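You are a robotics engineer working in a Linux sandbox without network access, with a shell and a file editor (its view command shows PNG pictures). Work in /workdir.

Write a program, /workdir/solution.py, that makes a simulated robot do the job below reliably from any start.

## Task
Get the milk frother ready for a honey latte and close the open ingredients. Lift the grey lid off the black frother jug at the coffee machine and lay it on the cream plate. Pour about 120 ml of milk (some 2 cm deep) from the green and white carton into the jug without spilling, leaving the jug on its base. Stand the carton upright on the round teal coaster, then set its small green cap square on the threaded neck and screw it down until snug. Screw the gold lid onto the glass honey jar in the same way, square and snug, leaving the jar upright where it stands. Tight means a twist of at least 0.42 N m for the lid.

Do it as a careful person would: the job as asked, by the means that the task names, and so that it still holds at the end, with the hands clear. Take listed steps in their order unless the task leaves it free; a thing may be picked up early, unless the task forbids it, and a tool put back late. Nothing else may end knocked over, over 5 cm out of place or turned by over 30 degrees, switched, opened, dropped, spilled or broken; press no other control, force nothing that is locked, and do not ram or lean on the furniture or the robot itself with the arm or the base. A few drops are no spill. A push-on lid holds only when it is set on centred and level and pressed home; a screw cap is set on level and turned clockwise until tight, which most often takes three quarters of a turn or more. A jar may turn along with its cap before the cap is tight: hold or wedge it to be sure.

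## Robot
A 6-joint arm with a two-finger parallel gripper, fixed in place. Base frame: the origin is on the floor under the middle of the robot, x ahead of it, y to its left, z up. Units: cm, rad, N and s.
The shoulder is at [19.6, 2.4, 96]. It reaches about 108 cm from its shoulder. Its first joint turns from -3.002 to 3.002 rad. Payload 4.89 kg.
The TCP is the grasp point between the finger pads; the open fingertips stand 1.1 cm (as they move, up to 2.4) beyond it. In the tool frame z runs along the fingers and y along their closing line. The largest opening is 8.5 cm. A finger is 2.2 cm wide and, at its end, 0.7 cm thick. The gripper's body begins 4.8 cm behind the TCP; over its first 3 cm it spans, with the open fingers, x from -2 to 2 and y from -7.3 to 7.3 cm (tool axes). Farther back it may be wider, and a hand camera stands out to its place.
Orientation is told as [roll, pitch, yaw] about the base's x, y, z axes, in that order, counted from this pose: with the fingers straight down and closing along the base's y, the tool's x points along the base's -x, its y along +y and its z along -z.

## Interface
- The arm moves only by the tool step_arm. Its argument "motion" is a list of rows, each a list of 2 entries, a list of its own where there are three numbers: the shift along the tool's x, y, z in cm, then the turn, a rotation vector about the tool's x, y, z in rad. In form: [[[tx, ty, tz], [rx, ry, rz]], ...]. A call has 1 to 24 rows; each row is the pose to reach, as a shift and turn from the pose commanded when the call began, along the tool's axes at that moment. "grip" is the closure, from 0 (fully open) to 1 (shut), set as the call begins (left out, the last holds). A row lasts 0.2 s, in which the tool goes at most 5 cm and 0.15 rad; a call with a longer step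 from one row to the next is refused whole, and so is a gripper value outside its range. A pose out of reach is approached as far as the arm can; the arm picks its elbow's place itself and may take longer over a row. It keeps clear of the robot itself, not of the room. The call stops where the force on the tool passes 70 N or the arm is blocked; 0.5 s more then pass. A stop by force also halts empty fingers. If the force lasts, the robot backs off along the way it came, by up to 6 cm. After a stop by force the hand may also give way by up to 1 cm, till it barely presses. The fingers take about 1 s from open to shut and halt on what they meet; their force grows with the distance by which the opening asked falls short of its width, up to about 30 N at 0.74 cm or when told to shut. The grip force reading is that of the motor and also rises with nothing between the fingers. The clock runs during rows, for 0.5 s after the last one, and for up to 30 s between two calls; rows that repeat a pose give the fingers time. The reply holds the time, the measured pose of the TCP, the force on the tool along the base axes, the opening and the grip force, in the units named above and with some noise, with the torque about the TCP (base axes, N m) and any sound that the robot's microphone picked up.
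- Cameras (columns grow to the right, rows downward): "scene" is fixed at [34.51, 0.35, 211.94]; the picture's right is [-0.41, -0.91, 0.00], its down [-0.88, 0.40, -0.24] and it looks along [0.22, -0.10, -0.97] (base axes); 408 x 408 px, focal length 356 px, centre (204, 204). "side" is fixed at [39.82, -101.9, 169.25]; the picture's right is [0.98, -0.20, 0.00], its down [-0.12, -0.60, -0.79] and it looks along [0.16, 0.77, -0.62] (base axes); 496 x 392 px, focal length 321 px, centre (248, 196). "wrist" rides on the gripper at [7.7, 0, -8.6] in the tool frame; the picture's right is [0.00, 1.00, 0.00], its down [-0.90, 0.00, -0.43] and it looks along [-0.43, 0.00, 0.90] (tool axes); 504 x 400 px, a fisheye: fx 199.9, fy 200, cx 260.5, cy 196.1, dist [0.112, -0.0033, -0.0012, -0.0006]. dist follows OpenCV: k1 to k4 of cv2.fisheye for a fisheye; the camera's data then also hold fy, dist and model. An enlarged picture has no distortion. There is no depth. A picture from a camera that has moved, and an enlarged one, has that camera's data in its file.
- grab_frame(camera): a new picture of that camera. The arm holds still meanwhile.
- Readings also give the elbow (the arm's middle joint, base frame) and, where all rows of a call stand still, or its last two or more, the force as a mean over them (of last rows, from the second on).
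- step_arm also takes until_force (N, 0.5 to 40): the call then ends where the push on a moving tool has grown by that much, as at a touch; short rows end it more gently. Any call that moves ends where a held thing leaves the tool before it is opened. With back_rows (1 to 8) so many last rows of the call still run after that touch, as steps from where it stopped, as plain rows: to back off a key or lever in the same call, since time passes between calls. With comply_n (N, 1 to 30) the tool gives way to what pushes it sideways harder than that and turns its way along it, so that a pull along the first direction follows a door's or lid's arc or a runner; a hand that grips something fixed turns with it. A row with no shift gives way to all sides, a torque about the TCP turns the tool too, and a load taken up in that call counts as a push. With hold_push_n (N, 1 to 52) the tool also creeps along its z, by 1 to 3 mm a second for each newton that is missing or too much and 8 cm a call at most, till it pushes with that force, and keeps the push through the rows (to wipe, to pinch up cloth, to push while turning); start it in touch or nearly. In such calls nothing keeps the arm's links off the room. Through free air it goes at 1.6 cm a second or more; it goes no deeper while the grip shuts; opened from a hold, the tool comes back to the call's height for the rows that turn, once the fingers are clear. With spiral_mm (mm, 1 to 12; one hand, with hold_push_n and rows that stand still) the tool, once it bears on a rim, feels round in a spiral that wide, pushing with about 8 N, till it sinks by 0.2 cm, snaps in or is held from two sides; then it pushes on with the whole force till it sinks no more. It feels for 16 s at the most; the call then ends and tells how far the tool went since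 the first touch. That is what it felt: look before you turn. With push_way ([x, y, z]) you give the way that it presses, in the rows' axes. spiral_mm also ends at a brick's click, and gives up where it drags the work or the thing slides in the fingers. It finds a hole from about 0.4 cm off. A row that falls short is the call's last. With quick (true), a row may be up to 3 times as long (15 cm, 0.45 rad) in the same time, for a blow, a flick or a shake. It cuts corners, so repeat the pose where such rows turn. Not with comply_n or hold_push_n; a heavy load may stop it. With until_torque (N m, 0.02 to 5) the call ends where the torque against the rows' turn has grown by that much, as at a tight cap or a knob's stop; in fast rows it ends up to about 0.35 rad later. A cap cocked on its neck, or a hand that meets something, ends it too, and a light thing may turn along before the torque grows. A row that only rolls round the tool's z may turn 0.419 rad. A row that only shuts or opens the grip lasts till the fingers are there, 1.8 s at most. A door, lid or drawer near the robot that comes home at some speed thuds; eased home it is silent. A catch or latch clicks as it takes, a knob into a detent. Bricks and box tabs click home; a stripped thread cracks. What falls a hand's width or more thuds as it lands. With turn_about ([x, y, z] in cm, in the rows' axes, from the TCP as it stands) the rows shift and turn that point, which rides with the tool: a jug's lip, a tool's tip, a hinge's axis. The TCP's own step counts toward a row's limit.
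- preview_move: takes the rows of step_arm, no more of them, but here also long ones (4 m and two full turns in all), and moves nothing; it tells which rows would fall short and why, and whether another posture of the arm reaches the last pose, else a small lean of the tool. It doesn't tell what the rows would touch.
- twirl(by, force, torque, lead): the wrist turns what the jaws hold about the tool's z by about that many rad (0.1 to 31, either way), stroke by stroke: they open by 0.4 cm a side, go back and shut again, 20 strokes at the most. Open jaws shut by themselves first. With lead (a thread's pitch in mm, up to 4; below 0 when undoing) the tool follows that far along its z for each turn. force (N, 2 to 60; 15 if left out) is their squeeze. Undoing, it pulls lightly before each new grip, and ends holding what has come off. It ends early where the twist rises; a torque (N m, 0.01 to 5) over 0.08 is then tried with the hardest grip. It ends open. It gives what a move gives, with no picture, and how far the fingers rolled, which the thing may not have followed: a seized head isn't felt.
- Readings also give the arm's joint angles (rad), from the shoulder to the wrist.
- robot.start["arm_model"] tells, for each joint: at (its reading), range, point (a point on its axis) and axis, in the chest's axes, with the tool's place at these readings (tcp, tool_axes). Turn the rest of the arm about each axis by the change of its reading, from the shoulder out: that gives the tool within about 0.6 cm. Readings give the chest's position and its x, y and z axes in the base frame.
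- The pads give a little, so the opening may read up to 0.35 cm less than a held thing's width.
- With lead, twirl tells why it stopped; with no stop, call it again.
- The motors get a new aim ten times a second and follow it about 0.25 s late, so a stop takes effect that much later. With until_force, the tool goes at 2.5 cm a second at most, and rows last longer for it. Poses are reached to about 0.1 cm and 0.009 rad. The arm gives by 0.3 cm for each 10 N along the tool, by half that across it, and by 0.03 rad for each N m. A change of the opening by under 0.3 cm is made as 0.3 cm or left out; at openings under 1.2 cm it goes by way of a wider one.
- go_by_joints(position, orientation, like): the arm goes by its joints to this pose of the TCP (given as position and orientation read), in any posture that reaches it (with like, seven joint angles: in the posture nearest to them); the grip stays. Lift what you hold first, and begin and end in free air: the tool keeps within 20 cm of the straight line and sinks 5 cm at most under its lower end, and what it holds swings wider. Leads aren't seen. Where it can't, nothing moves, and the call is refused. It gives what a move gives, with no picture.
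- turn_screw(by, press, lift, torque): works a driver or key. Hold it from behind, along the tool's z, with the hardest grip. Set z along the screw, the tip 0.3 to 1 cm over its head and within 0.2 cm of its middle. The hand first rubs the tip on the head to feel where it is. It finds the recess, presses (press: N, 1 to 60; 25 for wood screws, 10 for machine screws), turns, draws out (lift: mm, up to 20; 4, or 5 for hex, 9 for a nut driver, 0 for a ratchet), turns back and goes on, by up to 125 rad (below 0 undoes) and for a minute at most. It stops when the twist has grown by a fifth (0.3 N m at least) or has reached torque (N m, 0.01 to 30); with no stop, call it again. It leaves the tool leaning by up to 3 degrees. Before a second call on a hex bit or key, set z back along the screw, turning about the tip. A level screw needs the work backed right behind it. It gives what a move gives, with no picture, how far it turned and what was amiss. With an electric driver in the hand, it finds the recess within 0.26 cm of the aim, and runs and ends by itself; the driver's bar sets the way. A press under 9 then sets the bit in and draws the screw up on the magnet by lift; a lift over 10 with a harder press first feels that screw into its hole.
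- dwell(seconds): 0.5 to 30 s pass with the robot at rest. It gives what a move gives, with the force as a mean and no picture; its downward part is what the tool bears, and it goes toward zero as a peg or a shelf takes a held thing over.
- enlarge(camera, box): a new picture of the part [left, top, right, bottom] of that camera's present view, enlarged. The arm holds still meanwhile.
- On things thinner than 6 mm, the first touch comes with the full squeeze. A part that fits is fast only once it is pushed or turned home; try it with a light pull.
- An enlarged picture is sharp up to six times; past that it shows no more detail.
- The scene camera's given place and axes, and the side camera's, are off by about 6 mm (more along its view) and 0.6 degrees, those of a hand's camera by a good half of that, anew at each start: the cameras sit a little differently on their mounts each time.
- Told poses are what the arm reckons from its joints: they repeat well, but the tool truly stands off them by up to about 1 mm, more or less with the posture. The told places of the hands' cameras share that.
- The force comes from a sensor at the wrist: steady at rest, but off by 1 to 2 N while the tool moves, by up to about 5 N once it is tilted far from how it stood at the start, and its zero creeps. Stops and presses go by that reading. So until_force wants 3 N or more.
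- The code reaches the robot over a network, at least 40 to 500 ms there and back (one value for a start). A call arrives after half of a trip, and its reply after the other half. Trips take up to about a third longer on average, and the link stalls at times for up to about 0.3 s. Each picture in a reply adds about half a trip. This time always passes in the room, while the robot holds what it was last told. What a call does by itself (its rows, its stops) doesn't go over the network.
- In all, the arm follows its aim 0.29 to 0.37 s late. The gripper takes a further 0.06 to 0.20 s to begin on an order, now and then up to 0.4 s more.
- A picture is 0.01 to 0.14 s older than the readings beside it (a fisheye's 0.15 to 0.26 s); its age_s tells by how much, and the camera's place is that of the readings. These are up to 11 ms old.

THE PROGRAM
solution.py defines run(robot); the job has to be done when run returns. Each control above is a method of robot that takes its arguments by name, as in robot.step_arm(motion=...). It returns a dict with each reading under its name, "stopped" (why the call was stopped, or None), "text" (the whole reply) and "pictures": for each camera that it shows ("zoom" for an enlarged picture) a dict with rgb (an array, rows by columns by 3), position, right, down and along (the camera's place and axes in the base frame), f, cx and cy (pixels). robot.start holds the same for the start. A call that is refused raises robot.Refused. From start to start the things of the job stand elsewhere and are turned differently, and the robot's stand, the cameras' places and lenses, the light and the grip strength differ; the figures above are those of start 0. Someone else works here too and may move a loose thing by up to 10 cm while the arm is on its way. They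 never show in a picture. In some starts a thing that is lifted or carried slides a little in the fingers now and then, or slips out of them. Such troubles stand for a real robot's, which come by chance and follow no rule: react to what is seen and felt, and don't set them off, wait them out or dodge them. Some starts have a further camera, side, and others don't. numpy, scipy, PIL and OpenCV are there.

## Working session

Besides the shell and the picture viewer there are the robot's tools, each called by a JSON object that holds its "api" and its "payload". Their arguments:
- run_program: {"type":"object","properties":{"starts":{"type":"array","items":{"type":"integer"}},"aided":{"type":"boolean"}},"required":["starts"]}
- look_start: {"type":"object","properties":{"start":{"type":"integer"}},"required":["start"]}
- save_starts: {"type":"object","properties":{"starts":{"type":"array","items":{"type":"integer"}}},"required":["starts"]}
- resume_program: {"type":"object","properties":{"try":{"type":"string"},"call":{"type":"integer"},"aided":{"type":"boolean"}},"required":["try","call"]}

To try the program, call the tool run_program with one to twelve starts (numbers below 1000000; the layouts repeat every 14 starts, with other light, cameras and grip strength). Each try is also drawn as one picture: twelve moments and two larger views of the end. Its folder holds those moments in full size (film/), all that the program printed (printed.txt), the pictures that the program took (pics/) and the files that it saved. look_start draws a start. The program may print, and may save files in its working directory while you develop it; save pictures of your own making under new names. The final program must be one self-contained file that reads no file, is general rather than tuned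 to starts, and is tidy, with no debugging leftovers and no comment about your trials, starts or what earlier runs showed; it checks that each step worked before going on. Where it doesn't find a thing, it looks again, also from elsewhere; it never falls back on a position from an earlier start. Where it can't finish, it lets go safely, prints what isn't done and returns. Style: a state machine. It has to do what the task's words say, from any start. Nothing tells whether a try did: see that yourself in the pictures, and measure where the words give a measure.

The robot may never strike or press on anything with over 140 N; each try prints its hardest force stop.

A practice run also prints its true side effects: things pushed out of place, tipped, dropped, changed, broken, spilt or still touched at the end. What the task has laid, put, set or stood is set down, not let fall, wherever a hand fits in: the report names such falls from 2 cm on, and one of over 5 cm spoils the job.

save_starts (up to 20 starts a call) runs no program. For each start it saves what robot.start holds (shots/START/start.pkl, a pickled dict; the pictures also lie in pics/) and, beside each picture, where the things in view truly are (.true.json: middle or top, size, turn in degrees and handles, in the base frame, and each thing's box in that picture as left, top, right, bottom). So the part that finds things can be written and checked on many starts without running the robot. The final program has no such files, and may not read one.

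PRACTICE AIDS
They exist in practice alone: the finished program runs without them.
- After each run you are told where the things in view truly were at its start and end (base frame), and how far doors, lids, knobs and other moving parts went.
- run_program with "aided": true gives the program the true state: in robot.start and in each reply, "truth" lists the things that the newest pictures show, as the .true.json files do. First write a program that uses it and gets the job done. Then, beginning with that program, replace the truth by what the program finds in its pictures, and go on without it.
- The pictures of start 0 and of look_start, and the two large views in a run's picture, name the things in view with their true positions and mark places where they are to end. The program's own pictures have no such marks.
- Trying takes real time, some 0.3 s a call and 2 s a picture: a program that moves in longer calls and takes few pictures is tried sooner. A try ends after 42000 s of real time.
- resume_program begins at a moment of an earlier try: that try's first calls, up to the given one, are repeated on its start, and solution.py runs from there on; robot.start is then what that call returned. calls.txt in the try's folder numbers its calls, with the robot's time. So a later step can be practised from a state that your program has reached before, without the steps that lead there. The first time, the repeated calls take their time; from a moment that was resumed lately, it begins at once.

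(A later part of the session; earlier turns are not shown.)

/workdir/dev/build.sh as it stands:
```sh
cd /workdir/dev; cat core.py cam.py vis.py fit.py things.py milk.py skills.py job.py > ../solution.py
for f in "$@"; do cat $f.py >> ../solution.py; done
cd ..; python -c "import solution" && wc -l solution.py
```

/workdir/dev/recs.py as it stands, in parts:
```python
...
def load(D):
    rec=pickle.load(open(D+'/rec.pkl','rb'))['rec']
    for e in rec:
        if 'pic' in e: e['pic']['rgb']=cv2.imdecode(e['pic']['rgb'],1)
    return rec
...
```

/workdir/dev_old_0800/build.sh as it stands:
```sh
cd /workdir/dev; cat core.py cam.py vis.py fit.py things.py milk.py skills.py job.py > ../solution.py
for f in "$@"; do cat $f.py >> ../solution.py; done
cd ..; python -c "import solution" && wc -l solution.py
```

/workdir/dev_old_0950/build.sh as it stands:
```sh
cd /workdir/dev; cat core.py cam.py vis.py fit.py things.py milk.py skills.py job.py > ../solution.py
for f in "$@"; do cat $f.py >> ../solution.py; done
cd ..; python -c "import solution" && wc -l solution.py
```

```bash
cd /workdir/dev; cat recs.py; cat drops.py; cat debug.py | head -80; for s in 82 86; do echo == $s; tail -25 ../runs/035_start$s/log.txt | cut -c1-200; done
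```

```text
import sys; sys.path.insert(0,'/workdir')
from solution import *
import pickle,glob
np.set_printoptions(suppress=True,linewidth=160,precision=2)
def load(D):
    rec=pickle.load(open(D+'/rec.pkl','rb'))['rec']
    for e in rec:
        if 'pic' in e: e['pic']['rgb']=cv2.imdecode(e['pic']['rgb'],1)
    return rec
def view(e): return View(e['pic'],e['axes']@e['mount'])
def runs(p): return sorted(glob.glob('/workdir/runs/'+p))


# dev: skip to the tops, and throw each top once while it is carried
def run(robot):
    spy=Spy(robot); job=Job(spy); spy.job=job
    rng=np.random.default_rng(int(robot.start['joint angles'][0]*1e4)%1000+int(robot.start['pictures']['wrist']['rgb'][::7,::7].sum())%100000)
    job.take_jug_lid=lambda: (setattr(job,'strength',30.0),job.take_carton)[1]
    def take_jug_lid():
        job.arm.grip(0.0); job.arm.rest(5); job.strength=job.arm.squeeze; job.arm.grip(OPEN); job.done.add(LID_LAID); job.done.add(MILK_POURED); job.in_jug=120.0
        return job.take_carton
    job.take_jug_lid=take_jug_lid
    def check_milk(): return job.take_top
    job.check_milk=check_milk
    thrown=set(); find=job.find_mouth; out=[]
    def find_mouth(top):
        if top.name not in thrown:
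            thrown.add(top.name)
            for _ in range(60):
                p=at(job.places[top.vessel],job.places[top.vessel][2]+(5 if top is CAP else 10))+rng.uniform(6,16)*heading(rng.uniform(0,6.3))
                g=job.hold.stance_for(p,job.arm.stance.azimuth)
                if p[0]>job.places['jug'][0]-30 and p[1]>-64 and job.obstacles().room([g.pose])>1 and gap(p,job.places['plate'])>14 and p[1]<job.places['jug'][1]-12: break
            job.travel(g)
            a=job.arm; pose=a.aim
            a.move([(pose[0],pose[1]@turn([0,0.1*k,0])) for k in range(1,rng.integers(2,6))]); a.grip(top.width+1.0); a.rest(5); a.grip(0.0); a.go(g)
            job.check_hold()
        return find(top)
    job.find_mouth=find_mouth
    spy_on(job,spy)
    try: job.run()
    except Exception as e: log(traceback.format_exc()); print('CRASH',repr(e))
    print(' '.join(l.split()[0] for l in LOG if l.split()[0].endswith(('cap','gold_lid','aside'))).replace('_gold_lid','G').replace('_cap','C'))
    save(job,spy)


# ======== dev only
import pickle, traceback, inspect, time
def snapshot(job):
    snap=copy.deepcopy({a:b for a,b in job.__dict__.items() if a not in('arm','eyes','hold') and not callable(b)}); snap['mount']=job.eyes.mount.copy()
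    h=job.hold; snap['held']=job.held
    snap['hold']=h and dict(name=h.name,opening=h.opening,grasp=tuple(h.grasp),origin=h.origin.copy(),drop=h.drop,lean=h.lean,n=h.view.picture.get('n'),shift=h.view.shift,part=h.view.part)
    return snap
class Spy:
    def __init__(s, robot):
        s._r=robot; s.start=robot.start; s.Refused=robot.Refused; s.truth={}; s.rec=[]; s.state='-'; s.n=0; s.job=None; s._t(robot.start)
    def _t(s,d):
        for t in d.get('truth',[]):
            n=t['name']
            if n=='lid': n='gold' if max(t['size'])>4 else 'cap'
            s.truth[n]=t
    def __getattr__(s,name):
        f=getattr(s._r,name)
        def call(**k):
            snap=snapshot(s.job)
            d=f(**k); s.n+=1; s._t(d)
            fr=inspect.currentframe().f_back; by=[]
            while fr and len(by)<6: by.append(fr.f_code.co_name); fr=fr.f_back
            by=by[:1]+[b for b in by[1:] if b not in('zoom','follow','rest')]+['-']*3
            if by[1]=='twist' and by[2] in('grip','weight'): del by[1]
            e=dict(n=s.n,snap=snap,state=s.state,call=name,by=by,args=k,reply={a:b for a,b in d.items() if a not in('truth','pictures')},truth={n:s.truth[n] for n in TN.values() if n in s.truth})
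            if name in('grab_frame','enlarge'):
                pic=list(d['pictures'].values())[0]; pic['n']=s.n
                p=dict(pic); p['rgb']=cv2.imencode('.png',p['rgb'])[1]; e['pic']=p; a=s.job.arm; e['tcp']=a.position; e['axes']=a.axes; e['mount']=s.job.eyes.mount.copy(); e['places']={a:b.copy() for a,b in s.job.places.items()}
            s.rec.append(e); return d
        return call
TN={'carton':'milk carton','jar':'preserve jar','gold lid':'gold','cap':'cap','plate':'side plate','coaster':'coaster','jug lid':'frother lid','jug':'frother jug'}
LOG=[]
def log(*a): LOG.append(' '.join(str(x) for x in a))
def spy_on(job,spy):
    import functools
    def wrapst(n):
        f=getattr(job,n)
        @functools.wraps(f)
        def g():
            spy.state=st=n.replace('top',job.top.name.replace(' ','_')); t=time.process_time()
            try: return f()
            except Exception as e:
                log('  !!',n,repr(e),'@',[(x.name,x.lineno) for x in traceback.extract_tb(e.__traceback__)][1:4]); raise
            finally:
                err=' '.join('%s %.2f'%(k,gap(p,spy.truth[TN[k]]['centre'])) for k,p in job.places.items() if TN[k] in spy.truth and k!=job.held and gap(p,spy.truth[TN[k]]['centre'])>0.5)
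                log(st,'call',spy.n,'t %.0f'%job.arm.clock,'cpu %.1f'%(time.process_time()-t),err)
        setattr(job,n,g)
    for n in STATES: wrapst(n)
STATES='find_things calibrate_camera take_jug_lid lay_jug_lid check_jug_lid take_carton pour stand_carton check_carton check_milk take_top lay_top_aside screw_top tighten_gold_lid recover give_up withdraw'.split()
def run(robot):
    spy=Spy(robot); job=Job(spy); spy.job=job; spy_on(job,spy)
    try: job.run()
    except Exception as e: log(traceback.format_exc()); print('CRASH',repr(e))
    save(job,spy)
def save(job,spy):
    print('S %.0f carton %.0f t %.0f'%(job.strength or 0,job.in_carton or 0,job.arm.clock))
    open('log.txt','w').write('\n'.join(LOG)+'\n'); pickle.dump(dict(rec=spy.rec),open('rec.pkl','wb'))
== 82
check_milk call 63 t 119 cpu 0.0 
take_cap call 78 t 148 cpu 0.3 
  !! screw_top Trouble('the cap has left the fingers') @ [('screw_top', 1355), ('find_mouth', 1705), ('check_hold', 1054)]
screw_cap call 84 t 162 cpu 0.1 
recover call 86 t 166 cpu 0.0 cap 0.68
  !! take_top Trouble("the cap can't be seen") @ [('take_top', 1326), ('locate', 1022)]
take_cap call 136 t 246 cpu 2.0 cap 13.97
recover call 137 t 250 cpu 0.0 cap 13.97
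  !! take_top Trouble("the cap can't be seen") @ [('take_top', 1326), ('locate', 1022)]
take_cap call 195 t 338 cpu 2.4 cap 13.94
recover call 196 t 342 cpu 0.0 cap 13.94
  !! take_top Trouble("the cap can't be seen") @ [('take_top', 1326), ('locate', 1022)]
take_cap call 253 t 430 cpu 2.2 cap 16.26
recover call 254 t 434 cpu 0.0 cap 16.26
  !! take_top Trouble("the cap can't be seen") @ [('take_top', 1326), ('locate', 1022)]
take_cap call 312 t 523 cpu 2.2 cap 16.24
recover call 313 t 527 cpu 0.0 cap 16.24
  !! take_top Trouble("the cap can't be seen") @ [('take_top', 1326), ('locate', 1022)]
take_cap call 369 t 616 cpu 2.2 cap 14.12
recover call 370 t 619 cpu 0.0 cap 14.12
  !! take_top Trouble("the cap can't be seen") @ [('take_top', 1326), ('locate', 1022)]
take_cap call 427 t 708 cpu 2.2 cap 13.92
recover call 428 t 712 cpu 0.0 cap 13.92
give_up call 428 t 712 cpu 0.0 cap 13.92
withdraw call 429 t 716 cpu 0.0 cap 13.92
== 86
check_milk call 63 t 109 cpu 0.0 gold lid 0.68 cap 0.60 plate 0.69 jug lid 0.71 jug 0.71
take_cap call 78 t 136 cpu 0.3 gold lid 0.68 plate 0.69 jug lid 0.71 jug 0.71
  !! screw_top Trouble('the cap has left the fingers') @ [('screw_top', 1355), ('find_mouth', 1705), ('check_hold', 1054)]
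screw_cap call 84 t 149 cpu 0.1 gold lid 0.68 plate 0.69 jug lid 0.71 jug 0.71
recover call 86 t 152 cpu 0.0 gold lid 0.68 cap 33.60 plate 0.69 jug lid 0.71 jug 0.71
  !! take_top Trouble("the cap can't be seen") @ [('take_top', 1326), ('locate', 1022)]
take_cap call 136 t 228 cpu 2.2 gold lid 0.68 cap 25.18 plate 0.69 jug lid 0.71 jug 0.71
recover call 137 t 231 cpu 0.0 gold lid 0.68 cap 25.18 plate 0.69 jug lid 0.71 jug 0.71
  !! take_top Trouble("the cap can't be seen") @ [('take_top', 1326), ('locate', 1022)]
take_cap call 186 t 305 cpu 2.2 gold lid 0.68 cap 25.00 plate 0.69 jug lid 0.71 jug 0.71
recover call 187 t 308 cpu 0.0 gold lid 0.68 cap 25.00 plate 0.69 jug lid 0.71 jug 0.71
  !! take_top Trouble("the cap can't be seen") @ [('take_top', 1326), ('locate', 1022)]
take_cap call 236 t 383 cpu 2.2 gold lid 0.68 cap 25.33 plate 0.69 jug lid 0.71 jug 0.71
recover call 237 t 386 cpu 0.0 gold lid 0.68 cap 25.33 plate 0.69 jug lid 0.71 jug 0.71
  !! take_top Trouble("the cap can't be seen") @ [('take_top', 1326), ('locate', 1022)]
take_cap call 286 t 460 cpu 2.0 gold lid 0.68 cap 24.92 plate 0.69 jug lid 0.71 jug 0.71
recover call 287 t 463 cpu 0.0 gold lid 0.68 cap 24.92 plate 0.69 jug lid 0.71 jug 0.71
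  !! take_top Trouble("the cap can't be seen") @ [('take_top', 1326), ('locate', 1022)]
take_cap call 336 t 537 cpu 2.0 gold lid 0.68 cap 25.36 plate 0.69 jug lid 0.71 jug 0.71
recover call 337 t 540 cpu 0.0 gold lid 0.68 cap 25.36 plate 0.69 jug lid 0.71 jug 0.71
  !! take_top Trouble("the cap can't be seen") @ [('take_top', 1326), ('locate', 1022)]
take_cap call 386 t 614 cpu 2.1 gold lid 0.68 cap 25.34 plate 0.69 jug lid 0.71 jug 0.71
recover call 387 t 617 cpu 0.0 gold lid 0.68 cap 25.34 plate 0.69 jug lid 0.71 jug 0.71
give_up call 387 t 617 cpu 0.0 gold lid 0.68 cap 25.34 plate 0.69 jug lid 0.71 jug 0.71
withdraw call 388 t 622 cpu 0.1 gold lid 0.68 cap 25.34 plate 0.69 jug lid 0.71 jug 0.71
```

```bash
cd /workdir; cat dev/skills.py dev/things.py dev/vis.py
```

```text
# ---------------------------------------------------------------- finding, holding and setting down

LOOKOUTS = ([((50, -42, 134), 0.0), ((56, -22, 134), 0.0), ((56, 0, 134), 0.0), ((66, 4, 130), 1.4)],
            [((60, 0, 128), -1.2), ((66, -20, 126), 0.6), ((44, -16, 130), -1.4), ((52, -46, 126), -0.9)])
LOOSE = ("carton", "jar", "plate", "coaster", "gold lid", "cap")
STEEP = (0.7, DOWNWARD)              # at these pitches, the wrist can swing the hand all the way round
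AZIMUTHS = np.arange(0, 2 * math.pi, math.pi / 16)


class Hold(NamedTuple):
    """A thing in the fingers: how it was taken, and how it has slid since."""
    name: str
    opening: float
    grasp: Stance
    origin: np.ndarray               # the thing's place when it was taken
    view: View                       # how it looked then
    drop: float = 0.0
    lean: float = 0.0                # about the fingers' closing line

    @property
    def pitch(self):
        """The pitch of the hand at which the thing is upright."""
        return self.grasp.pitch - self.lean

    def slid(self, points):
        """Where points of the thing have gone, with the hand as it stood at the grasp."""
        position, axes = self.grasp.pose
        return position + (points - self.drop * UP - position) @ turn(self.lean * axes[:, 1]).T

    def in_hand(self, points):
        position, axes = self.grasp.pose
        return (self.slid(points) - position) @ axes

    def stance_for(self, place, azimuth):
        """The stance that brings the thing to a place."""
        return stance_at(place - hand(azimuth, self.pitch) @ self.in_hand(self.origin), azimuth, self.pitch)


class Worker:
    """The arm and its camera, with what is known of the things on the worktop."""

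    def __init__(self, robot):
        self.arm = Arm(robot)
        self.eyes = Eyes(self.arm)
        self.places = {}
        self.doubts = collections.Counter()      # how often a thing has not been where it was measured
        self.hold = None

    @property
    def held(self):
        return self.hold and self.hold.name

    @property
    def pitch(self):
        return self.hold.pitch if self.hold else DOWNWARD

    # ------------------------------------------------------------ getting about

    def obstacles(self, *ignored):
        posts = [[place[0], place[1], KINDS[name].radius, place[2] + KINDS[name].rise]
                 for name, place in self.places.items() if name not in ignored and name != self.held]
        boxes = coffee_corner(self.places["jug"]) if "jug" in self.places else []
        load = ()
        if self.hold:
            centres, size = KINDS[self.held].balls(self.hold.origin)
            load = [np.r_[centre, size] for centre in self.hold.in_hand(centres)]
        return Obstacles(posts + [MAST], boxes, self.arm.opening, load)

    def travel(self, goal):
        """Go by a free way, with a wide berth round the things where there is room for it."""
        start, obstacles = self.arm.stance, self.obstacles()
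        way = obstacles.widened([start.pose, goal.pose]).route(start, goal) or obstacles.route(start, goal) \
            or obstacles.route(start, goal, STEEP) or obstacles.route(start, goal, STEEP, 1.0)
        if not way:
            raise Trouble("there is no free way for the arm")
        self.arm.go(*way)

    def facings(self, azimuth=None):
        """All azimuths, the nearest to this one (or to the present one) first."""
        azimuth = self.arm.stance.azimuth if azimuth is None else azimuth
        return sorted(azimuth + wrap(AZIMUTHS), key=lambda other: abs(other - azimuth))

    def hover(self, target, height, lead=0.0, facing=None, left=0.0):
        """Go to a place with a good view: about `height` over the target, `lead` beyond it and `left` of it.

        The carton in the hand hides what is straight ahead, so it is held off to one side.
        """
        facings = self.facings(facing)
        sides, lowest = ((16, -16), height) if self.held == "carton" else ((left,), 5)
        trials = sorted((abs(short) + abs(lower) + 4 * abs(azimuth - facings[0]), azimuth, short, lower, side)
                        for azimuth in facings for short in (-4, 0, 4, 8, 12, 16, 20) for lower in (-8, -4, 0, 4, 8)
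                        for side in sides if height - lower >= lowest)
        options = ([stance_at(target + turn(azimuth * UP) @ [lead - short, side, height - lower], azimuth, self.pitch)]
                   for _, azimuth, short, lower, side in trials)
        self.travel(self.obstacles().choose(options)[0])

    def descend(self, stance):
        """The last stretch to a grasp, on which nothing may be touched."""
        if self.arm.feel(stance.position - self.arm.aim[0], 6.0, 0.45):
            raise Trouble("something is in the way of the fingers")

    def back_off(self):
        """Lift what is held; with an empty hand, draw the fingers back."""
        way = UP if self.hold else -self.arm.axes[:, 2]
        for length in (8.0, 5.0, 3.0):
            if solve_arm(self.arm.position + (length + 1) * way, self.arm.axes):
                self.arm.shift(length * way)
                return

    def get_clear(self):
        if self.obstacles().room([self.arm.stance.pose]) < 2.0:
            self.back_off()

    # ------------------------------------------------------------ finding things

    def search(self, name, views):
        """The best place for a thing in these views, at the height where it was and on the worktop, or None."""
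        kind = KINDS[name]
        levels = {self.places[name][2], COUNTER + kind.depth} if name in self.places else {kind.floor + kind.depth}
        best, least = None, 1.1
        for level in levels:
            for point, score in candidates(name, views[3:] if name == "jug lid" else views, WORKTOP, level):
                fit = max((fit_outline(view, point, kind.edges, 1.5) for view in views), key=lambda fit: fit.support)
                if score + fit.support > least:
                    best, least = fit.centre, score + fit.support
        return best

    def survey(self, names):
        """Look over the whole worktop for these things, from further places if one doesn't show."""
        views = []
        for lookouts in LOOKOUTS:
            for position, azimuth in lookouts:
                lookout = stance_at(np.array(position, float), azimuth, self.pitch)
                if self.obstacles().room([lookout.pose]) > 1.0:
                    self.travel(lookout)
                views.append(self.eyes.view())
            found = {name: self.search(name, views) for name in names}
            self.places.update({name: place for name, place in found.items() if place is not None})
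            names = [name for name in names if found[name] is None]
            if not names:
                return
        raise Trouble("not found: " + ", ".join(names))

    def review(self, view):
        """Follow the loose things that this view shows to have been moved."""
        for name in self.places.keys() & set(LOOSE) - {self.held}:
            place, kind = self.places[name], KINDS[name]
            if fit_outline(view, place, kind.edges, 1.0).support < SURE:
                for point, score in candidates(name, [view], around(place, 13 + kind.radius), place[2]):
                    fit = fit_outline(view, point, kind.edges, 1.5)
                    if score > 0.7 and fit.support > 0.8 and gap(fit.centre, place) < 13:
                        self.places[name] = fit.centre
                        break

    def spot(self, name):
        """Measure a thing from here, searching round where it was; tells whether it was seen."""
        kind = KINDS[name]
        view = self.eyes.view()
        self.review(view)
        guesses = [self.places[name]]
        if kind.score:
            guesses += [point for point, _ in candidates(name, [view], around(guesses[0], 15), guesses[0][2])]
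        for guess in guesses:
            fit = self.eyes.measure(guess, kind.edges, 1.5)
            if fit.support > SURE:
                self.places[name] = fit.centre
                return True
        return False

    def locate(self, name, height, lead=0.0, facing=None, left=0.0):
        """Measure a thing from close by; where it doesn't show, look from other sides and then everywhere."""
        if self.doubts[name] > 1 and KINDS[name].score:
            del self.doubts[name]
            self.survey([name])
        misses = 0
        for _ in range(7):
            place = self.places[name]
            self.hover(place, height + 6 * (misses % 3), lead, facing, left)
            if self.spot(name):
                if gap(place, self.places[name]) < 2.5:
                    return self.places[name]
                continue
            misses += 1
            facing = self.arm.stance.azimuth + 2.0
            if misses == 3 and KINDS[name].score:
                self.survey([name])
        raise Trouble(f"the {name} can't be seen")

    def confirm(self, name):
        """A last look before touching a thing: it has to be where it was."""
        fit = self.eyes.measure(self.places[name], KINDS[name].edges)
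        if fit.support < SURE:
            self.doubts[name] += 1
            raise Trouble(f"the {name} is no longer where it was")
        self.places[name] = fit.centre
        return fit.centre

    # ------------------------------------------------------------ holding things

    def take_hold(self, name, width):
        """The fingers have been shut on a thing, which they have drawn to their middle: check that and note it."""
        if abs(self.arm.opening - width) > 0.4 or self.arm.squeeze < 10:
            self.arm.grip(width + 2.5)
            self.doubts[name] += 1
            raise Trouble(f"the fingers missed the {name}")
        across = self.arm.axes[:, 1]
        origin = self.places[name] - across * (across @ (self.places[name] - self.arm.position))
        view = self.eyes.view() if name == "carton" else self.eyes.zoom(origin, KINDS[name].radius + 1.0)
        self.hold = Hold(name, self.arm.opening, self.arm.stance, origin, view)

    def held_place(self):
        return self.arm.position + self.arm.axes @ self.hold.in_hand(self.hold.origin)

    def holding(self):
        return abs(self.arm.opening - self.hold.opening) < 0.6 and self.arm.squeeze > 4

    def check_hold(self):
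        if not self.holding():
            raise Trouble(f"the {self.held} has left the fingers")

    def release(self, margin=3.0):
        self.places[self.held] = self.held_place()
        opening, self.hold = self.hold.opening + margin, None
        self.arm.grip(opening)

    def carry_over(self, place, facing, *under):
        """Bring the held thing over a place; gives the azimuth with which it is to be set down there."""
        rests = [self.hold.stance_for(place, azimuth) for azimuth in self.facings(facing)]
        above = self.obstacles(*under).choose([rest.shifted(rise * UP), rest, rest.shifted(-rise * rest.pose[1][:, 2])]
                                              for rise in (7.5, 4.0) for rest in rests)[0]
        self.travel(above)
        self.check_hold()
        return above.azimuth

    def set_down(self, place, azimuth):
        """Lower the held thing until it stands at a place, let go and draw back."""
        name = self.held
        self.arm.go(self.hold.stance_for(place + 3.5 * UP, azimuth), stride=2.0)
        for _ in range(3):
            touched = self.arm.feel((place[2] - 2.0 - self.held_place()[2]) * UP, 4.5)
            self.check_hold()
            if self.held_place()[2] < place[2] + 0.8:
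                break
        if not touched or self.held_place()[2] > place[2] + 2.0:
            raise Trouble(f"the {name} found no footing where it should")
        self.release()
        self.places[name][2] = place[2]
        self.back_off()

    def put_back(self):
        """Set the held thing down where it was taken."""
        origin = self.hold.origin
        under = [name for name, place in self.places.items() if gap(place, origin) < 2.0]
        self.set_down(origin, self.carry_over(origin, self.hold.grasp.azimuth, *under))


# ---------------------------------------------------------------- the things

class Kind(NamedTuple):
    """How a thing looks. Its place is the point of its axis at the height of its main outline."""
    depth: float                     # of its underside below that point
    rise: float                      # of its top over that point
    radius: float                    # of the upright cylinder that holds the thing
    edges: list
    score: Callable = None           # finds it in a picture laid on a Plan
    cell: float = 0.25
    sunk: float = 0.0                # how far that Plan lies under the point
    floor: float = COUNTER           # height of what it stands on at first

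    def balls(self, place):
        """Centres and radius of balls that fill the thing."""
        size = self.radius / 2
        lowest = size - self.depth
        heights = np.linspace(lowest, max(lowest, self.rise - size), math.ceil((self.depth + self.rise) / self.radius))
        return np.array([place + 1.1 * size * heading(k * math.pi / 3) + height * UP
                         for height in heights for k in range(6)]), size


KINDS = {
    "carton": Kind(23.3, 0.4, 4.9, [Edge(1.6, -1.03, whiteness, 0, 2.2), Edge(1.06, 0, whiteness, 2.75),
                                    Edge(0.935, 0, lack_of(whiteness), 0, 0.9)], carton_score, 0.3, 1.4),
    "jar": Kind(8.4, 1.8, 3.6, [Edge(2.99, 0, yellowness), Edge(2.68, 0, lack_of(yellowness), 1.2)],
                jar_score, 0.25, -0.3),
    "gold lid": Kind(1.5, 0.0, 3.1, [Edge(2.98, 0, yellowness)], disc_score(goldness, 0.15, 0.3, 3.05), 0.3),
    "cap": Kind(1.0, 0.1, 1.4, [Edge(1.29, 0, vivid_green, 1.7), Edge(1.35, -0.95, vivid_green, 0, 1.3)],
                disc_score(greenness, 0.08, 0.22, 1.35), 0.25, 0.1),
    "plate": Kind(1.9, 0.4, 9.5, [Edge(9.45, 0, whiteness)], plate_score, 0.5),
    "coaster": Kind(0.8, 0.0, 5.0, [Edge(4.97, 0, mint)], disc_score(tealness, 0.1, 0.3, 5.0), 0.4),
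    "jug lid": Kind(0.8, 2.9, 4.6, [Edge(4.58, 0, lightness, either=True), Edge(1.22, 2.65, lack_of(lightness), 0.9)],
                    jug_score, floor=COUNTER + 24.7),
    "jug": Kind(25.3, 0.0, 5.3, [Edge(4.45, 0, lightness, 0, 2.6), Edge(4.2, 0, lack_of(lightness), 1.0)]),
}
SURE = 0.65                          # share of an outline that has to show for a thing to count as seen


def candidates(name, views, bounds, level):
    """Likely places of a thing, as (point, score): what the two best of the views agree on."""
    kind = KINDS[name]
    plan = Plan(bounds, level - kind.sunk, kind.cell)
    scores = []
    for view in views:
        rgb, shown = view.sample(plan.points)
        rgb[~shown] = 0.25
        scores.append(kind.score(plan, rgb) * shown)
    return [(at(point, level), score) for point, score in plan.peaks(np.sort(scores, axis=0)[-2:].mean(axis=0), 0.25)]


def around(place, reach):
    return place[0] - reach, place[0] + reach, place[1] - reach, place[1] + reach


class Eyes:
    """The wrist camera."""

    def __init__(self, arm):
        self.arm = arm
        self.mount = np.zeros(3)     # how far it truly sits from its told place, in the tool's axes
        self.lens = View(arm.robot.start["pictures"]["wrist"])
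        self.lens_pose = arm.position, arm.axes

    def view(self, part=None):
        """A new picture, or an enlarged one of a part of it."""
        if part:
            picture = self.arm.robot.enlarge(camera="wrist", box=part)["pictures"]["zoom"]
        else:
            picture = self.arm.robot.grab_frame(camera="wrist")["pictures"]["wrist"]
        return View(picture, self.arm.axes @ self.mount, part)

    def zoom(self, middle, radius):
        position, axes = self.lens_pose
        in_hand = self.arm.axes.T @ (middle - self.arm.position) - self.mount
        return self.view(self.lens.box(position + axes @ in_hand, radius))

    def repeat(self, view):
        """The same picture anew, as if the hand had not moved: what it holds fast shows in the same place."""
        return View(dict(view.picture, rgb=self.view(view.part).picture["rgb"]), view.shift, view.part)

    def measure(self, guess, edges, reach=1.2):
        size = max(edge.radius for edge in edges)
        return fit_outline(self.zoom(guess, 1.1 * size + reach), guess, edges, reach)

    def calibrate(self, shots, guess, edges):
        """Sets the mount so that (picture, tool axes) taken at several turns of the hand agree on one thing."""
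        mount = self.mount.copy()
        for _ in range(3):
            views = [View(picture, axes @ mount) for picture, axes in shots]
            fits = [fit_outline(view, guess, edges, 1.4) for view in views]
            model = np.vstack([np.c_[np.eye(2), -axes[:2, :2]] for _, axes in shots])
            seen = np.hstack([fit.centre[:2] for fit in fits])
            solved = np.linalg.lstsq(model, seen, rcond=None)[0]
            mount += np.r_[solved[2:], np.mean([fit.growth * (view.position[2] - guess[2])
                                                for fit, view in zip(fits, views)])]
            guess = at(solved, guess[2])
        if min(fit.support for fit in fits) < SURE or abs(model @ solved - seen).max() > 0.12:
            raise Trouble("the views from several sides don't agree")
        self.mount = mount
        return guess


def greenness(rgb):
    return (rgb[..., 1] - np.maximum(rgb[..., 0], rgb[..., 2])) / (rgb[..., 1] + 0.08)


def tealness(rgb):
    return (np.minimum(rgb[..., 1], rgb[..., 2]) - rgb[..., 0]) / (rgb.max(axis=-1) + 0.08)


def goldness(rgb):
    red, green, blue = np.moveaxis(rgb, -1, 0)
    return (green - blue - 1.5 * np.maximum(abs(red - 1.12 * green) - 0.12 * green, 0)) / (red + 0.08)


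def redness(rgb):
    return (rgb[..., 0] - rgb[..., 1:].max(axis=-1)) / (rgb[..., 0] + 0.08)


def whiteness(rgb):
    return rgb.min(axis=-1)


def lightness(rgb):
    return 0.5 * np.log(rgb.mean(axis=-1) + 0.05)


def paleness(rgb):
    return np.log((rgb.min(axis=-1) + 0.02) / (rgb.max(axis=-1) + 0.02))


def yellowness(rgb):
    return rgb[..., :2].min(axis=-1)


def vivid_green(rgb):
    return 2 * (rgb[..., 1] - np.maximum(rgb[..., 0], rgb[..., 2]))


def mint(rgb):
    return tealness(rgb) + lightness(rgb)


def lack_of(cue):
    return lambda rgb: -cue(rgb)


def ramp(value, low, high):
    return np.clip((value - low) / (high - low), 0, 1)


class Plan:
    """A level patch of the room, as a grid on which pictures are laid."""

    def __init__(self, bounds, height, cell):
        self.cell = cell
        x, y = np.meshgrid(np.arange(bounds[0], bounds[1], cell), np.arange(bounds[2], bounds[3], cell),
                           indexing="ij")
        self.points = np.dstack([x, y, np.full(x.shape, height)])

    def offsets(self, reach):
        span = np.arange(-math.ceil(reach / self.cell), math.ceil(reach / self.cell) + 1) * self.cell
        return np.meshgrid(span, span, indexing="ij")

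    def ring_mean(self, values, inner, outer):
        radius = np.hypot(*self.offsets(outer))
        ring = ((radius >= inner) & (radius <= outer)).astype(np.float32)
        return cv2.filter2D(values.astype(np.float32), -1, ring / ring.sum(), borderType=cv2.BORDER_REPLICATE)

    def circle_score(self, values, radius, faint):
        """How well the edges run along a circle of this radius round each cell (0 to 1)."""
        smooth = ndimage.gaussian_filter(values, 0.8)
        edge = np.gradient(smooth, axis=0) + 1j * np.gradient(smooth, axis=1)
        way = edge ** 2 / (abs(edge) ** 2 + faint ** 2)
        x, y = self.offsets(radius + 3 * self.cell)
        ring = np.exp(-((np.hypot(x, y) - radius) / self.cell) ** 2)
        wanted = np.exp(2j * np.arctan2(y, x)) * ring / ring.sum()
        return sum(cv2.filter2D(part(way).astype(np.float32), -1, part(wanted).astype(np.float32),
                                borderType=cv2.BORDER_CONSTANT) for part in (np.real, np.imag))

    def peaks(self, score, least, count=3):
        """The best separate places of a score, as (point, score)."""
        found = []
        score = score.copy()
        while len(found) < count and score.max() > least:
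            cell = np.unravel_index(score.argmax(), score.shape)
            found.append((self.points[cell].copy(), float(score[cell])))
            score[np.linalg.norm(self.points - self.points[cell], axis=2) < 4] = -1
        return found


def disc_score(cue, low, high, radius):
    """Score of a plain disc that stands out from what lies round it."""
    def score(plan, rgb):
        like = ramp(cue(rgb), low, high)
        return plan.ring_mean(like, 0, 0.9 * radius) - plan.ring_mean(like, 1.1 * radius + 0.5, 1.3 * radius + 1.5)
    return score


def plate_score(plan, rgb):
    white = whiteness(rgb)
    like = ramp(white / max(np.percentile(white, 98), 0.6), 0.7, 0.9)
    contrast = plan.ring_mean(like, 6.5, 9.0) - plan.ring_mean(like, 10.0, 11.5)
    return 0.5 * contrast + 0.7 * plan.circle_score(lightness(rgb), 9.4, 0.02)


def carton_score(plan, rgb):
    green = ramp(greenness(rgb), 0.05, 0.2)
    return np.minimum(plan.ring_mean(green, 2.2, 3.2), 1 - plan.ring_mean(green, 0, 1.5)) \
        - 0.7 * plan.ring_mean(green, 5.2, 6.2)


def jar_score(plan, rgb):
    honey = plan.ring_mean(ramp(redness(rgb), 0.1, 0.35), 0, 2.2)
    collar = yellowness(rgb)
    ring = ramp(plan.ring_mean(collar, 2.45, 2.95) - plan.ring_mean(collar, 1.5, 2.2), 0, 0.3)
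    return np.sqrt(np.maximum(honey, 0) * ring)


def jug_score(plan, rgb):
    light = lightness(rgb)
    dark = 1 - ramp(plan.ring_mean(rgb.max(axis=-1), 0, 4.0), 0.6, 0.85)
    contrast = plan.ring_mean(light, 3.0, 4.2) - plan.ring_mean(light, 4.9, 5.6)
    return plan.circle_score(light, 4.55, 0.012) * dark + 0.6 * np.clip(contrast, -0.25, 0.15)
```

```bash
cd /workdir/dev; cat > t47.py <<'E'
from recs import *
for s in (82,86):
    rec=load(f'../runs/035_start{s}')
    last=None
    for e in rec:
        t=e['truth'].get('cap')
        if t:
            key=tuple(np.round(t['centre'],1))+tuple(np.round(t['size'],1))
            if key!=last: print(s,e['n'],e['state'],key,t.get('turn'), 'carton',np.round(e['truth']['milk carton']['centre'],1)); last=key
    print([ (e['n'],np.round(e['places']['cap'],1)) for e in rec if 'pic' in e and 84<e['n']<137][::3])
E
python3 t47.py
```

```text
82 1 find_things (np.float64(45.0), np.float64(-30.0), np.float64(92.0), np.float64(2.7), np.float64(2.7), np.float64(1.1)) None carton [ 56.2   3.9 103.1]
82 71 take_cap (np.float64(45.1), np.float64(-30.0), np.float64(92.1), np.float64(2.7), np.float64(2.7), np.float64(1.1)) None carton [ 37.  -48.3 103.9]
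82 74 take_cap (np.float64(45.0), np.float64(-30.0), np.float64(92.0), np.float64(2.7), np.float64(2.7), np.float64(1.1)) None carton [ 37.  -48.3 103.9]
82 76 take_cap (np.float64(45.0), np.float64(-29.9), np.float64(92.1), np.float64(2.7), np.float64(2.7), np.float64(1.1)) None carton [ 37.  -48.3 103.9]
82 78 take_cap (np.float64(45.0), np.float64(-29.9), np.float64(97.0), np.float64(2.7), np.float64(2.7), np.float64(1.1)) None carton [ 37.  -48.3 103.9]
82 79 screw_cap (np.float64(50.3), np.float64(-49.5), np.float64(120.2), np.float64(2.7), np.float64(2.7), np.float64(1.1)) None carton [ 37.  -48.3 103.9]
82 80 screw_cap (np.float64(49.7), np.float64(-49.9), np.float64(120.4), np.float64(2.7), np.float64(2.7), np.float64(1.1)) None carton [ 37.  -48.3 103.9]
[(89, array([ 50.3, -49.6,  92.5])), (92, array([ 50.3, -49.6,  92.5])), (97, array([ 50.3, -49.6,  92.5])), (101, array([ 50.3, -49.6,  92.5])), (107, array([ 50.3, -49.6,  92.5])), (113, array([ 36. , -46.9,  92.5])), (116, array([ 36. , -46.9,  92.5])), (121, array([ 36. , -46.9,  92.5])), (126, array([ 36. , -46.9,  92.5])), (129, array([ 36. , -46.9,  92.5])), (134, array([ 36. , -46.9,  92.5]))]
86 1 find_things (np.float64(45.0), np.float64(-30.0), np.float64(92.0), np.float64(2.7), np.float64(2.7), np.float64(1.1)) None carton [ 57.6 -25.4 103.1]
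86 71 take_cap (np.float64(45.0), np.float64(-30.0), np.float64(92.1), np.float64(2.7), np.float64(2.7), np.float64(1.1)) None carton [ 40.8 -55.6 103.9]
86 74 take_cap (np.float64(45.0), np.float64(-30.0), np.float64(92.0), np.float64(2.7), np.float64(2.7), np.float64(1.1)) None carton [ 40.8 -55.6 103.9]
86 76 take_cap (np.float64(45.0), np.float64(-29.9), np.float64(92.1), np.float64(2.7), np.float64(2.7), np.float64(1.1)) None carton [ 40.8 -55.6 103.9]
86 78 take_cap (np.float64(45.0), np.float64(-29.9), np.float64(97.0), np.float64(2.7), np.float64(2.7), np.float64(1.1)) None carton [ 40.8 -55.6 103.9]
86 79 screw_cap (np.float64(49.3), np.float64(-50.6), np.float64(120.1), np.float64(2.7), np.float64(2.7), np.float64(1.1)) None carton [ 40.8 -55.6 103.9]
86 80 screw_cap (np.float64(49.1), np.float64(-50.6), np.float64(120.1), np.float64(2.7), np.float64(2.7), np.float64(1.1)) None carton [ 40.8 -55.6 103.9]
86 81 screw_cap (np.float64(52.0), np.float64(-44.7), np.float64(93.0), np.float64(2.7), np.float64(2.7), np.float64(1.1)) None carton [ 40.8 -55.6 103.9]
86 82 screw_cap (np.float64(40.2), np.float64(-69.8), np.float64(92.9), np.float64(2.7), np.float64(2.7), np.float64(1.1)) None carton [ 40.8 -55.6 103.9]
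86 83 screw_cap (np.float64(34.9), np.float64(-80.9), np.float64(92.9), np.float64(2.7), np.float64(2.7), np.float64(1.1)) None carton [ 40.8 -55.6 103.9]
86 88 take_cap (np.float64(34.6), np.float64(-81.4), np.float64(92.9), np.float64(2.7), np.float64(2.7), np.float64(1.1)) None carton [ 40.8 -55.6 103.9]
[(89, array([ 49.4, -50.6,  92.5])), (92, array([ 49.4, -50.6,  92.5])), (97, array([ 49.4, -50.6,  92.5])), (101, array([ 49.4, -50.6,  92.5])), (104, array([ 49.4, -50.6,  92.5])), (109, array([ 49.4, -50.6,  92.5])), (116, array([ 43.3, -57.8,  92.5])), (121, array([ 43.3, -57.8,  92.5])), (124, array([ 43.3, -57.8,  92.5])), (128, array([ 43.3, -57.8,  92.5])), (131, array([ 43.3, -57.8,  92.5])), (136, array([ 43.3, -57.8,  92.5]))]
```

```bash
cd /workdir; sh dev/build.sh; wc -l solution.py; awk 'length>120' solution.py; python3 -m pyflakes solution.py 2>&1 | head; cat dev/core.py
```

```text
1621 solution.py
1621 solution.py
python3.13: No module named pyflakes
"""Gets a milk frother ready, then closes the milk carton and the honey jar.

A state machine (Job) goes through the steps. Everything is found with the wrist camera, and looked
at again just before it is touched. Lengths are in cm, angles in rad, forces in N.
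"""
import collections
import contextlib
import copy
import heapq
import math
from typing import Callable, NamedTuple

import cv2
import numpy as np
from scipy import ndimage
from scipy.spatial.transform import Rotation

COUNTER = 91.5                       # height of the worktop
WORKTOP = (28.0, 104.0, -78.0, 32.0)  # the part of it that is searched: x from, to, y from, to
TRAVEL = 124.0                       # TCP height that clears everything loose on the worktop
OPEN = 8.52                          # largest opening of the fingers
UP = np.array([0.0, 0.0, 1.0])
DOWNWARD = math.pi / 2               # pitch of a hand that points straight down


class Trouble(Exception):
    """A step did not work out; the state machine decides what to do about it."""


# ---------------------------------------------------------------- geometry

def turn(vector):
    return Rotation.from_rotvec(vector).as_matrix()


def heading(azimuth):
    return np.array([math.cos(azimuth), math.sin(azimuth), 0.0])


def hand(azimuth, pitch=DOWNWARD):
    """Tool axes of a hand that faces `azimuth` and points `pitch` below the horizontal."""
    return turn([0, 0, azimuth]) @ turn([0, pitch - DOWNWARD, 0]) @ np.diag([-1.0, 1.0, -1.0])


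def roll_of(axes):
    """How far a hand that faces ahead is rolled to the left."""
    return math.atan2(-axes[2, 1], axes[1, 1])


def at(xy, z):
    return np.array([xy[0], xy[1], z], float)


def gap(a, b):
    """Distance of two places on the floor plan."""
    return math.hypot(a[0] - b[0], a[1] - b[1])


def wrap(angle, period=2 * math.pi):
    return (angle + period / 2) % period - period / 2


def tip_reach(opening):
    """How far the fingertips stand beyond the TCP: they swing on 5.7 cm links."""
    return math.sqrt(5.7 ** 2 - (opening / 2 - 0.55) ** 2) - 3.24


class Stance(NamedTuple):
    """A pose of the tool in which the fingers close along a level line."""
    position: np.ndarray
    azimuth: float
    pitch: float = DOWNWARD

    @property
    def pose(self):
        return self.position, hand(self.azimuth, self.pitch)

    def shifted(self, shift):
        return self._replace(position=self.position + shift)

    def toward(self, other, part):
        return Stance(*(mine + part * (theirs - mine) for mine, theirs in zip(self, other)))

    def span(self, other):
        """Distance and turn to another stance."""
        return (np.linalg.norm(other.position - self.position),
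                math.hypot(other.azimuth - self.azimuth, other.pitch - self.pitch))

    def line(self, other, stride=4.0, swing=0.125):
        """Poses on the way to another stance, easing in and out."""
        length, angle = self.span(other)
        count = math.ceil(max(length / stride, angle / swing)) + 2
        speed = np.minimum(np.minimum(np.arange(1, count + 1), np.arange(count, 0, -1)), 2.0)
        return [self.toward(other, part).pose for part in np.cumsum(speed) / speed.sum()]


# ---------------------------------------------------------------- the arm's shape

SHOULDER = np.array([6.0, 0.0, 96.0])
MAST = [-8.5, -16.5, 2.5, 250.0]     # the robot's own mast: x, y, radius, top
JOINT_LOW = np.array([-1.8, -1.6, 0.2, -1.1, 0.3, -2.98])
JOINT_HIGH = np.array([2.9, 1.9, 2.78, 4.7, 2.47, 2.98])
HAND_BALLS = np.array([             # x, y, z, radius in the tool frame, without the fingers
    [0, 0, -6.9, 2.2], [0, 0, -12, 4.0], [0, 0, -16, 4.0], [0, 0, -20, 4.0], [0, 0, -24.2, 5.2],
    [8.0, 0, -9.9, 2.1], [5.0, 0, -11.2, 1.2], [-4.3, 0, -10.2, 2.7]])


def solve_arm(position, axes):
    """Joint angles and link balls (x, y, z, radius) for a tool pose, or None if out of reach."""
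    wrist = position - 24.2 * axes[:, 2] - SHOULDER
    spread = math.hypot(wrist[0], wrist[1])
    if spread < 17:
        return None
    q1 = math.atan2(wrist[1], wrist[0]) - math.asin(13.4 / spread)
    out, across = heading(q1), heading(q1 + math.pi / 2)
    link = np.cross(axes[:, 2], across)
    link /= np.linalg.norm(link) + 1e-9
    hub = wrist - 10.0 * link - 12.7 * across
    ahead, above = hub @ out, hub[2]
    bend = (ahead ** 2 + above ** 2 - 42.5 ** 2 - 39.2 ** 2) / (2 * 42.5 * 39.2)
    if abs(bend) > 1:
        return None
    q3 = math.acos(bend)
    q2 = math.atan2(ahead, above) - math.atan2(39.2 * math.sin(q3), 42.5 + 39.2 * bend)
    q4 = q2 + q3 - math.atan2(-link[2], link @ out)
    q5 = math.acos(np.clip(axes[:, 2] @ across, -1, 1))
    q6 = math.atan2(-axes[:, 0] @ np.cross(axes[:, 2], link), -axes[:, 0] @ link)
    elbow = 42.5 * (math.sin(q2) * out + math.cos(q2) * UP) + 0.7 * across
    corner = wrist - 10.0 * link
    balls = [np.r_[SHOULDER + hub + (elbow - hub) * k, 5.0] for k in (0, 0.2, 0.4, 0.6, 0.8, 1)]
    balls += [np.r_[SHOULDER + p, 5.2] for p in (corner, (corner + hub) / 2, (corner + wrist) / 2)]
    balls += [np.r_[SHOULDER + 13.1 * across + elbow * k, 6.2] for k in (0.6, 0.8, 1)]
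    return np.array([q1, q2, q3, q4, q5, q6]), np.array(balls)


def outward(place):
    """The azimuth from the robot to a place."""
    return math.atan2(place[1], place[0] - SHOULDER[0])


def wrist_azimuth(place):
    """The azimuth of a hand that points down over a place, with the last joint at zero."""
    return outward(place) - math.asin(13.4 / max(gap(place, SHOULDER), 17.0))


def stance_at(position, azimuth, pitch=DOWNWARD):
    """A stance whose azimuth is counted so that the last joint stays within half a turn of zero."""
    solved = solve_arm(position, hand(azimuth, pitch))
    rough = solved[0][0] - solved[0][5] if solved else 0.0
    return Stance(position, rough + wrap(azimuth - rough), pitch)


class Obstacles:
    """Upright cylinders (x, y, radius, top) and boxes (low corner, high corner) that the arm must miss."""

    def __init__(self, posts, boxes, opening, load):
        self.posts = np.array(posts, float).reshape(-1, 4)
        self.boxes = np.array(boxes, float).reshape(-1, 2, 3)
        half = opening / 2
        fingers = [[0, side * y, z, r] for side in (-1, 1)
                   for y, z, r in ((half + 0.4, 0.4, 1.3), (half + 1.3, -2.8, 2.0), (5.3, -7.0, 2.2))]
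        self.hand = np.vstack([HAND_BALLS, fingers, np.reshape(load, (-1, 4))])
        self.load = slice(len(HAND_BALLS) + len(fingers), None)

    def distance(self, balls):
        centre, radius = balls[:, None, :3], balls[:, 3:]
        outside = np.maximum(self.boxes[:, 0] - centre, centre - self.boxes[:, 1])
        beside = np.linalg.norm(centre[..., :2] - self.posts[:, :2], axis=2) - self.posts[:, 2]
        over = centre[..., 2] - self.posts[:, 3]
        to_boxes = np.linalg.norm(np.maximum(outside, 0), axis=2)
        to_posts = np.hypot(np.maximum(beside, 0), np.maximum(over, 0))
        return float((np.hstack([to_boxes, to_posts]) - radius).min(initial=99.0))

    def room(self, poses, least=-99.0):
        """Free room round the arm along the poses; -99 if one is out of reach or has less than `least`."""
        room = 99.0
        for position, axes in poses:
            solved = solve_arm(position, axes)
            if solved is None or np.any(solved[0] < JOINT_LOW) or np.any(solved[0] > JOINT_HIGH):
                return -99.0
            links = solved[1]
            balls = np.c_[position + self.hand[:, :3] @ axes.T, self.hand[:, 3]]
            load = balls[self.load, None]
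            to_arm = np.linalg.norm(load[..., :3] - links[:, :3], axis=2) - load[..., 3] - links[:, 3]
            room = min(room, (links[:, 2] - links[:, 3]).min() - COUNTER, to_arm.min(initial=99.0),
                       self.distance(np.vstack([links, balls])))
            if room < least:
                return -99.0
        return room

    def widened(self, poses):
        """The same obstacles, with each post up to 10 cm wider where that takes no room from these poses."""
        wide = copy.deepcopy(self)
        room = min(self.room(poses), 2.8)
        for post in wide.posts:
            for extra in (4.0, 3.0, 3.0):
                post[2] += extra
                if wide.room(poses) < room - 0.01:
                    post[2] -= extra
        return wide

    def choose(self, options, ample=3.0, least=0.3):
        """The first of the options (each a list of stances) with ample room, else the roomiest."""
        best = None
        for stances in options:
            poses = [stances[0].pose] + [pose for a, b in zip(stances, stances[1:]) for pose in a.line(b, 4.0, 0.3)]
            room = self.room(poses, least)
            if room >= ample:
                return stances
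            if room > least:
                best, least = stances, room
        if best is None:
            raise Trouble("there is no room for the hand")
        return best

    def route(self, start, goal, pitches=(0.0, math.pi), margin=2.8):
        """The stances of a short, free way: straight, or over stops that are higher up, nearer to the robot
        and within these pitches. None if there is no such way."""
        needed = min(margin, max(self.room([start.pose]), 0.0), self.room([goal.pose])) - 0.3
        if needed < -0.5:
            return None
        stops = [goal]
        for base in (start, goal, start.toward(goal, 0.5)):
            inward = -heading(outward(base.position))
            for back in (0, 8, 18):
                for height in {max(base.position[2], z) for z in (0, 108, 114, 120, TRAVEL + 2, 132)}:
                    position = at(base.position + back * inward, height)
                    stops += [Stance(position, end.azimuth, np.clip(end.pitch, *pitches)) for end in (start, goal)]
        stops = [stop for stop in stops if self.room([stop.pose]) >= needed]

        def cost(a, b):
            length, angle = a.span(b)
            return length + 8 * angle + 8

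        def extend(way, here, spent):
            for index, stop in enumerate(stops):
                total = spent + cost(here, stop)
                heapq.heappush(queue, (total + (cost(stop, goal) if index else 0), total, way + (index,)))

        queue, reached = [], set()
        extend((), start, 0.0)
        while queue:
            _, spent, way = heapq.heappop(queue)
            here, before = stops[way[-1]], stops[way[-2]] if len(way) > 1 else start
            if way[-1] in reached or self.room(before.line(here, 3.0), needed) < needed:
                continue
            if way[-1] == 0:
                return [stops[index] for index in way]
            reached.add(way[-1])
            extend(way, here, spent)
        return None


def coffee_corner(jug):
    """Boxes round the drawer stand, coffee machine, wall and shelf, which stand about the jug."""
    x, y = jug[:2]
    return [[[x - 11.5, y - 6.5, COUNTER], [x + 28, y + 24, 99.5]],
            [[x - 6.0, y + 8.5, COUNTER], [x + 27, y + 24, 131.5]],
            [[x - 40, y + 22.5, 0], [x + 40, y + 60, 250]],
            [[x - 33, y + 6.3, 155], [x + 30, y + 24, 180]],
            [[x + 32, y - 150, 0], [x + 60, y + 24, 250]]]


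# ---------------------------------------------------------------- moving

GIVE = 0.045                         # how far the tool stays behind its aim for each newton that it pushes
YIELD = 0.02                         # how far it is led aside for each newton of side force, when screwing


class Arm:
    """Moves given as poses in the base frame; keeps the latest readings."""

    def __init__(self, robot):
        self.robot = robot
        self.note(robot.start)
        self.aim = self.position, self.axes      # the commanded pose, from which rows count

    def note(self, reply):
        self.reply = reply
        self.position = np.array(reply["position"], float)
        self.axes = Rotation.from_euler("xyz", reply["orientation"]).as_matrix() @ hand(0)
        self.joints = np.delete(np.array(reply["joint angles"], float), 2)
        self.opening, self.squeeze, self.clock = reply["width"], reply["grip_force"], reply["clock"]

    @property
    def stance(self):
        """The present stance, its azimuth counted through whole turns as the last joint has made them."""
        rough = self.joints[0] - self.joints[5]
        azimuth = rough + wrap(math.atan2(-self.axes[0, 1], self.axes[1, 1]) - rough)
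        return Stance(self.position, azimuth, math.atan2(-self.axes[2, 2], self.axes[:, 2] @ heading(azimuth)))

    def move(self, poses, **options):
        """One call of step_arm, a pose a row; tells why it stopped early, if it did."""
        position, axes = self.aim
        rows = [[(axes.T @ (goal - position)).tolist(), Rotation.from_matrix(axes.T @ turned).as_rotvec().tolist()]
                for goal, turned in poses]
        self.note(self.robot.step_arm(motion=rows, **options))
        stopped = self.reply["stopped"]
        position, axes = poses[-1]
        shift, lean = self.position - position, Rotation.from_matrix(self.axes @ axes.T).as_rotvec()
        on_course = not stopped and np.linalg.norm(shift) < 0.25 and np.linalg.norm(lean) < 0.025
        trust = 0.25 if on_course else 1.0
        self.aim = position + trust * shift, turn(trust * lean) @ axes
        if "hold_push_n" in options and not stopped:
            self.aim = self.position + GIVE * options["hold_push_n"] * self.axes[:, 2], self.aim[1]
        return stopped

    def follow(self, poses):
        """Go through the poses, one a row; a stop on the way is trouble."""
        while poses:
            count = len(poses) if len(poses) <= 22 else min(22, len(poses) - 4)
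            stopped = self.move(poses[:count])
            if stopped:
                raise Trouble("the arm was " + stopped)
            poses = poses[count:]

    def go(self, *stances, stride=4.0):
        """Go in straight lines through the stances."""
        poses = [pose for a, b in zip((self.stance,) + stances, stances) for pose in a.line(b, stride)]
        self.follow(poses + poses[-1:])
        length, angle = self.stance.span(stances[-1])
        if length > 1.0 or angle > 0.06:
            raise Trouble("the arm fell short of its aim")

    def shift(self, shift, stride=1.5):
        """A short, straight move that may end early."""
        poses = self.stance.line(self.stance.shifted(shift), stride)
        self.move(poses + poses[-1:])

    def feel(self, shift, force, stride=0.25):
        """Creep along a shift until something pushes back; tells whether it did."""
        count = min(24, max(2, math.ceil(np.linalg.norm(shift) / stride)))
        position, axes = self.aim
        return bool(self.move([(position + shift * (k + 1) / count, axes) for k in range(count)], until_force=force))

    def twist(self, count, step, push, **options):
        """Roll clockwise by `step` a row under a push, yielding to a side force that would tip what is turned on."""
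        position, axes = self.aim[0] + YIELD * at(self.reply["wrist_force"], 0.0), self.aim[1]
        poses = [(position, axes @ turn([0, 0, step * (k + 1)])) for k in range(count)]
        return self.move(poses, hold_push_n=push, **options)

    def rest(self, count=2, **options):
        self.move([self.aim] * count, **options)

    def relax(self):
        """End a push, staying in place."""
        self.move([(self.position, self.axes)] * 2)

    def grip(self, opening):
        self.rest(grip=min(1.0, max(0.0, 1 - opening / OPEN)))

    def weight(self):
        """Downward force on the tool at rest."""
        self.rest()
        return -self.reply["mean force"][2]

    def weigh(self):
        """The same as a mean after moves up and down, since the sensor's error changes with each move."""
        weights = []
        for shift in (1.0, -1.0, 1.0, -1.0):
            self.shift(shift * UP)
            weights.append(self.weight())
        return np.mean(weights)
```

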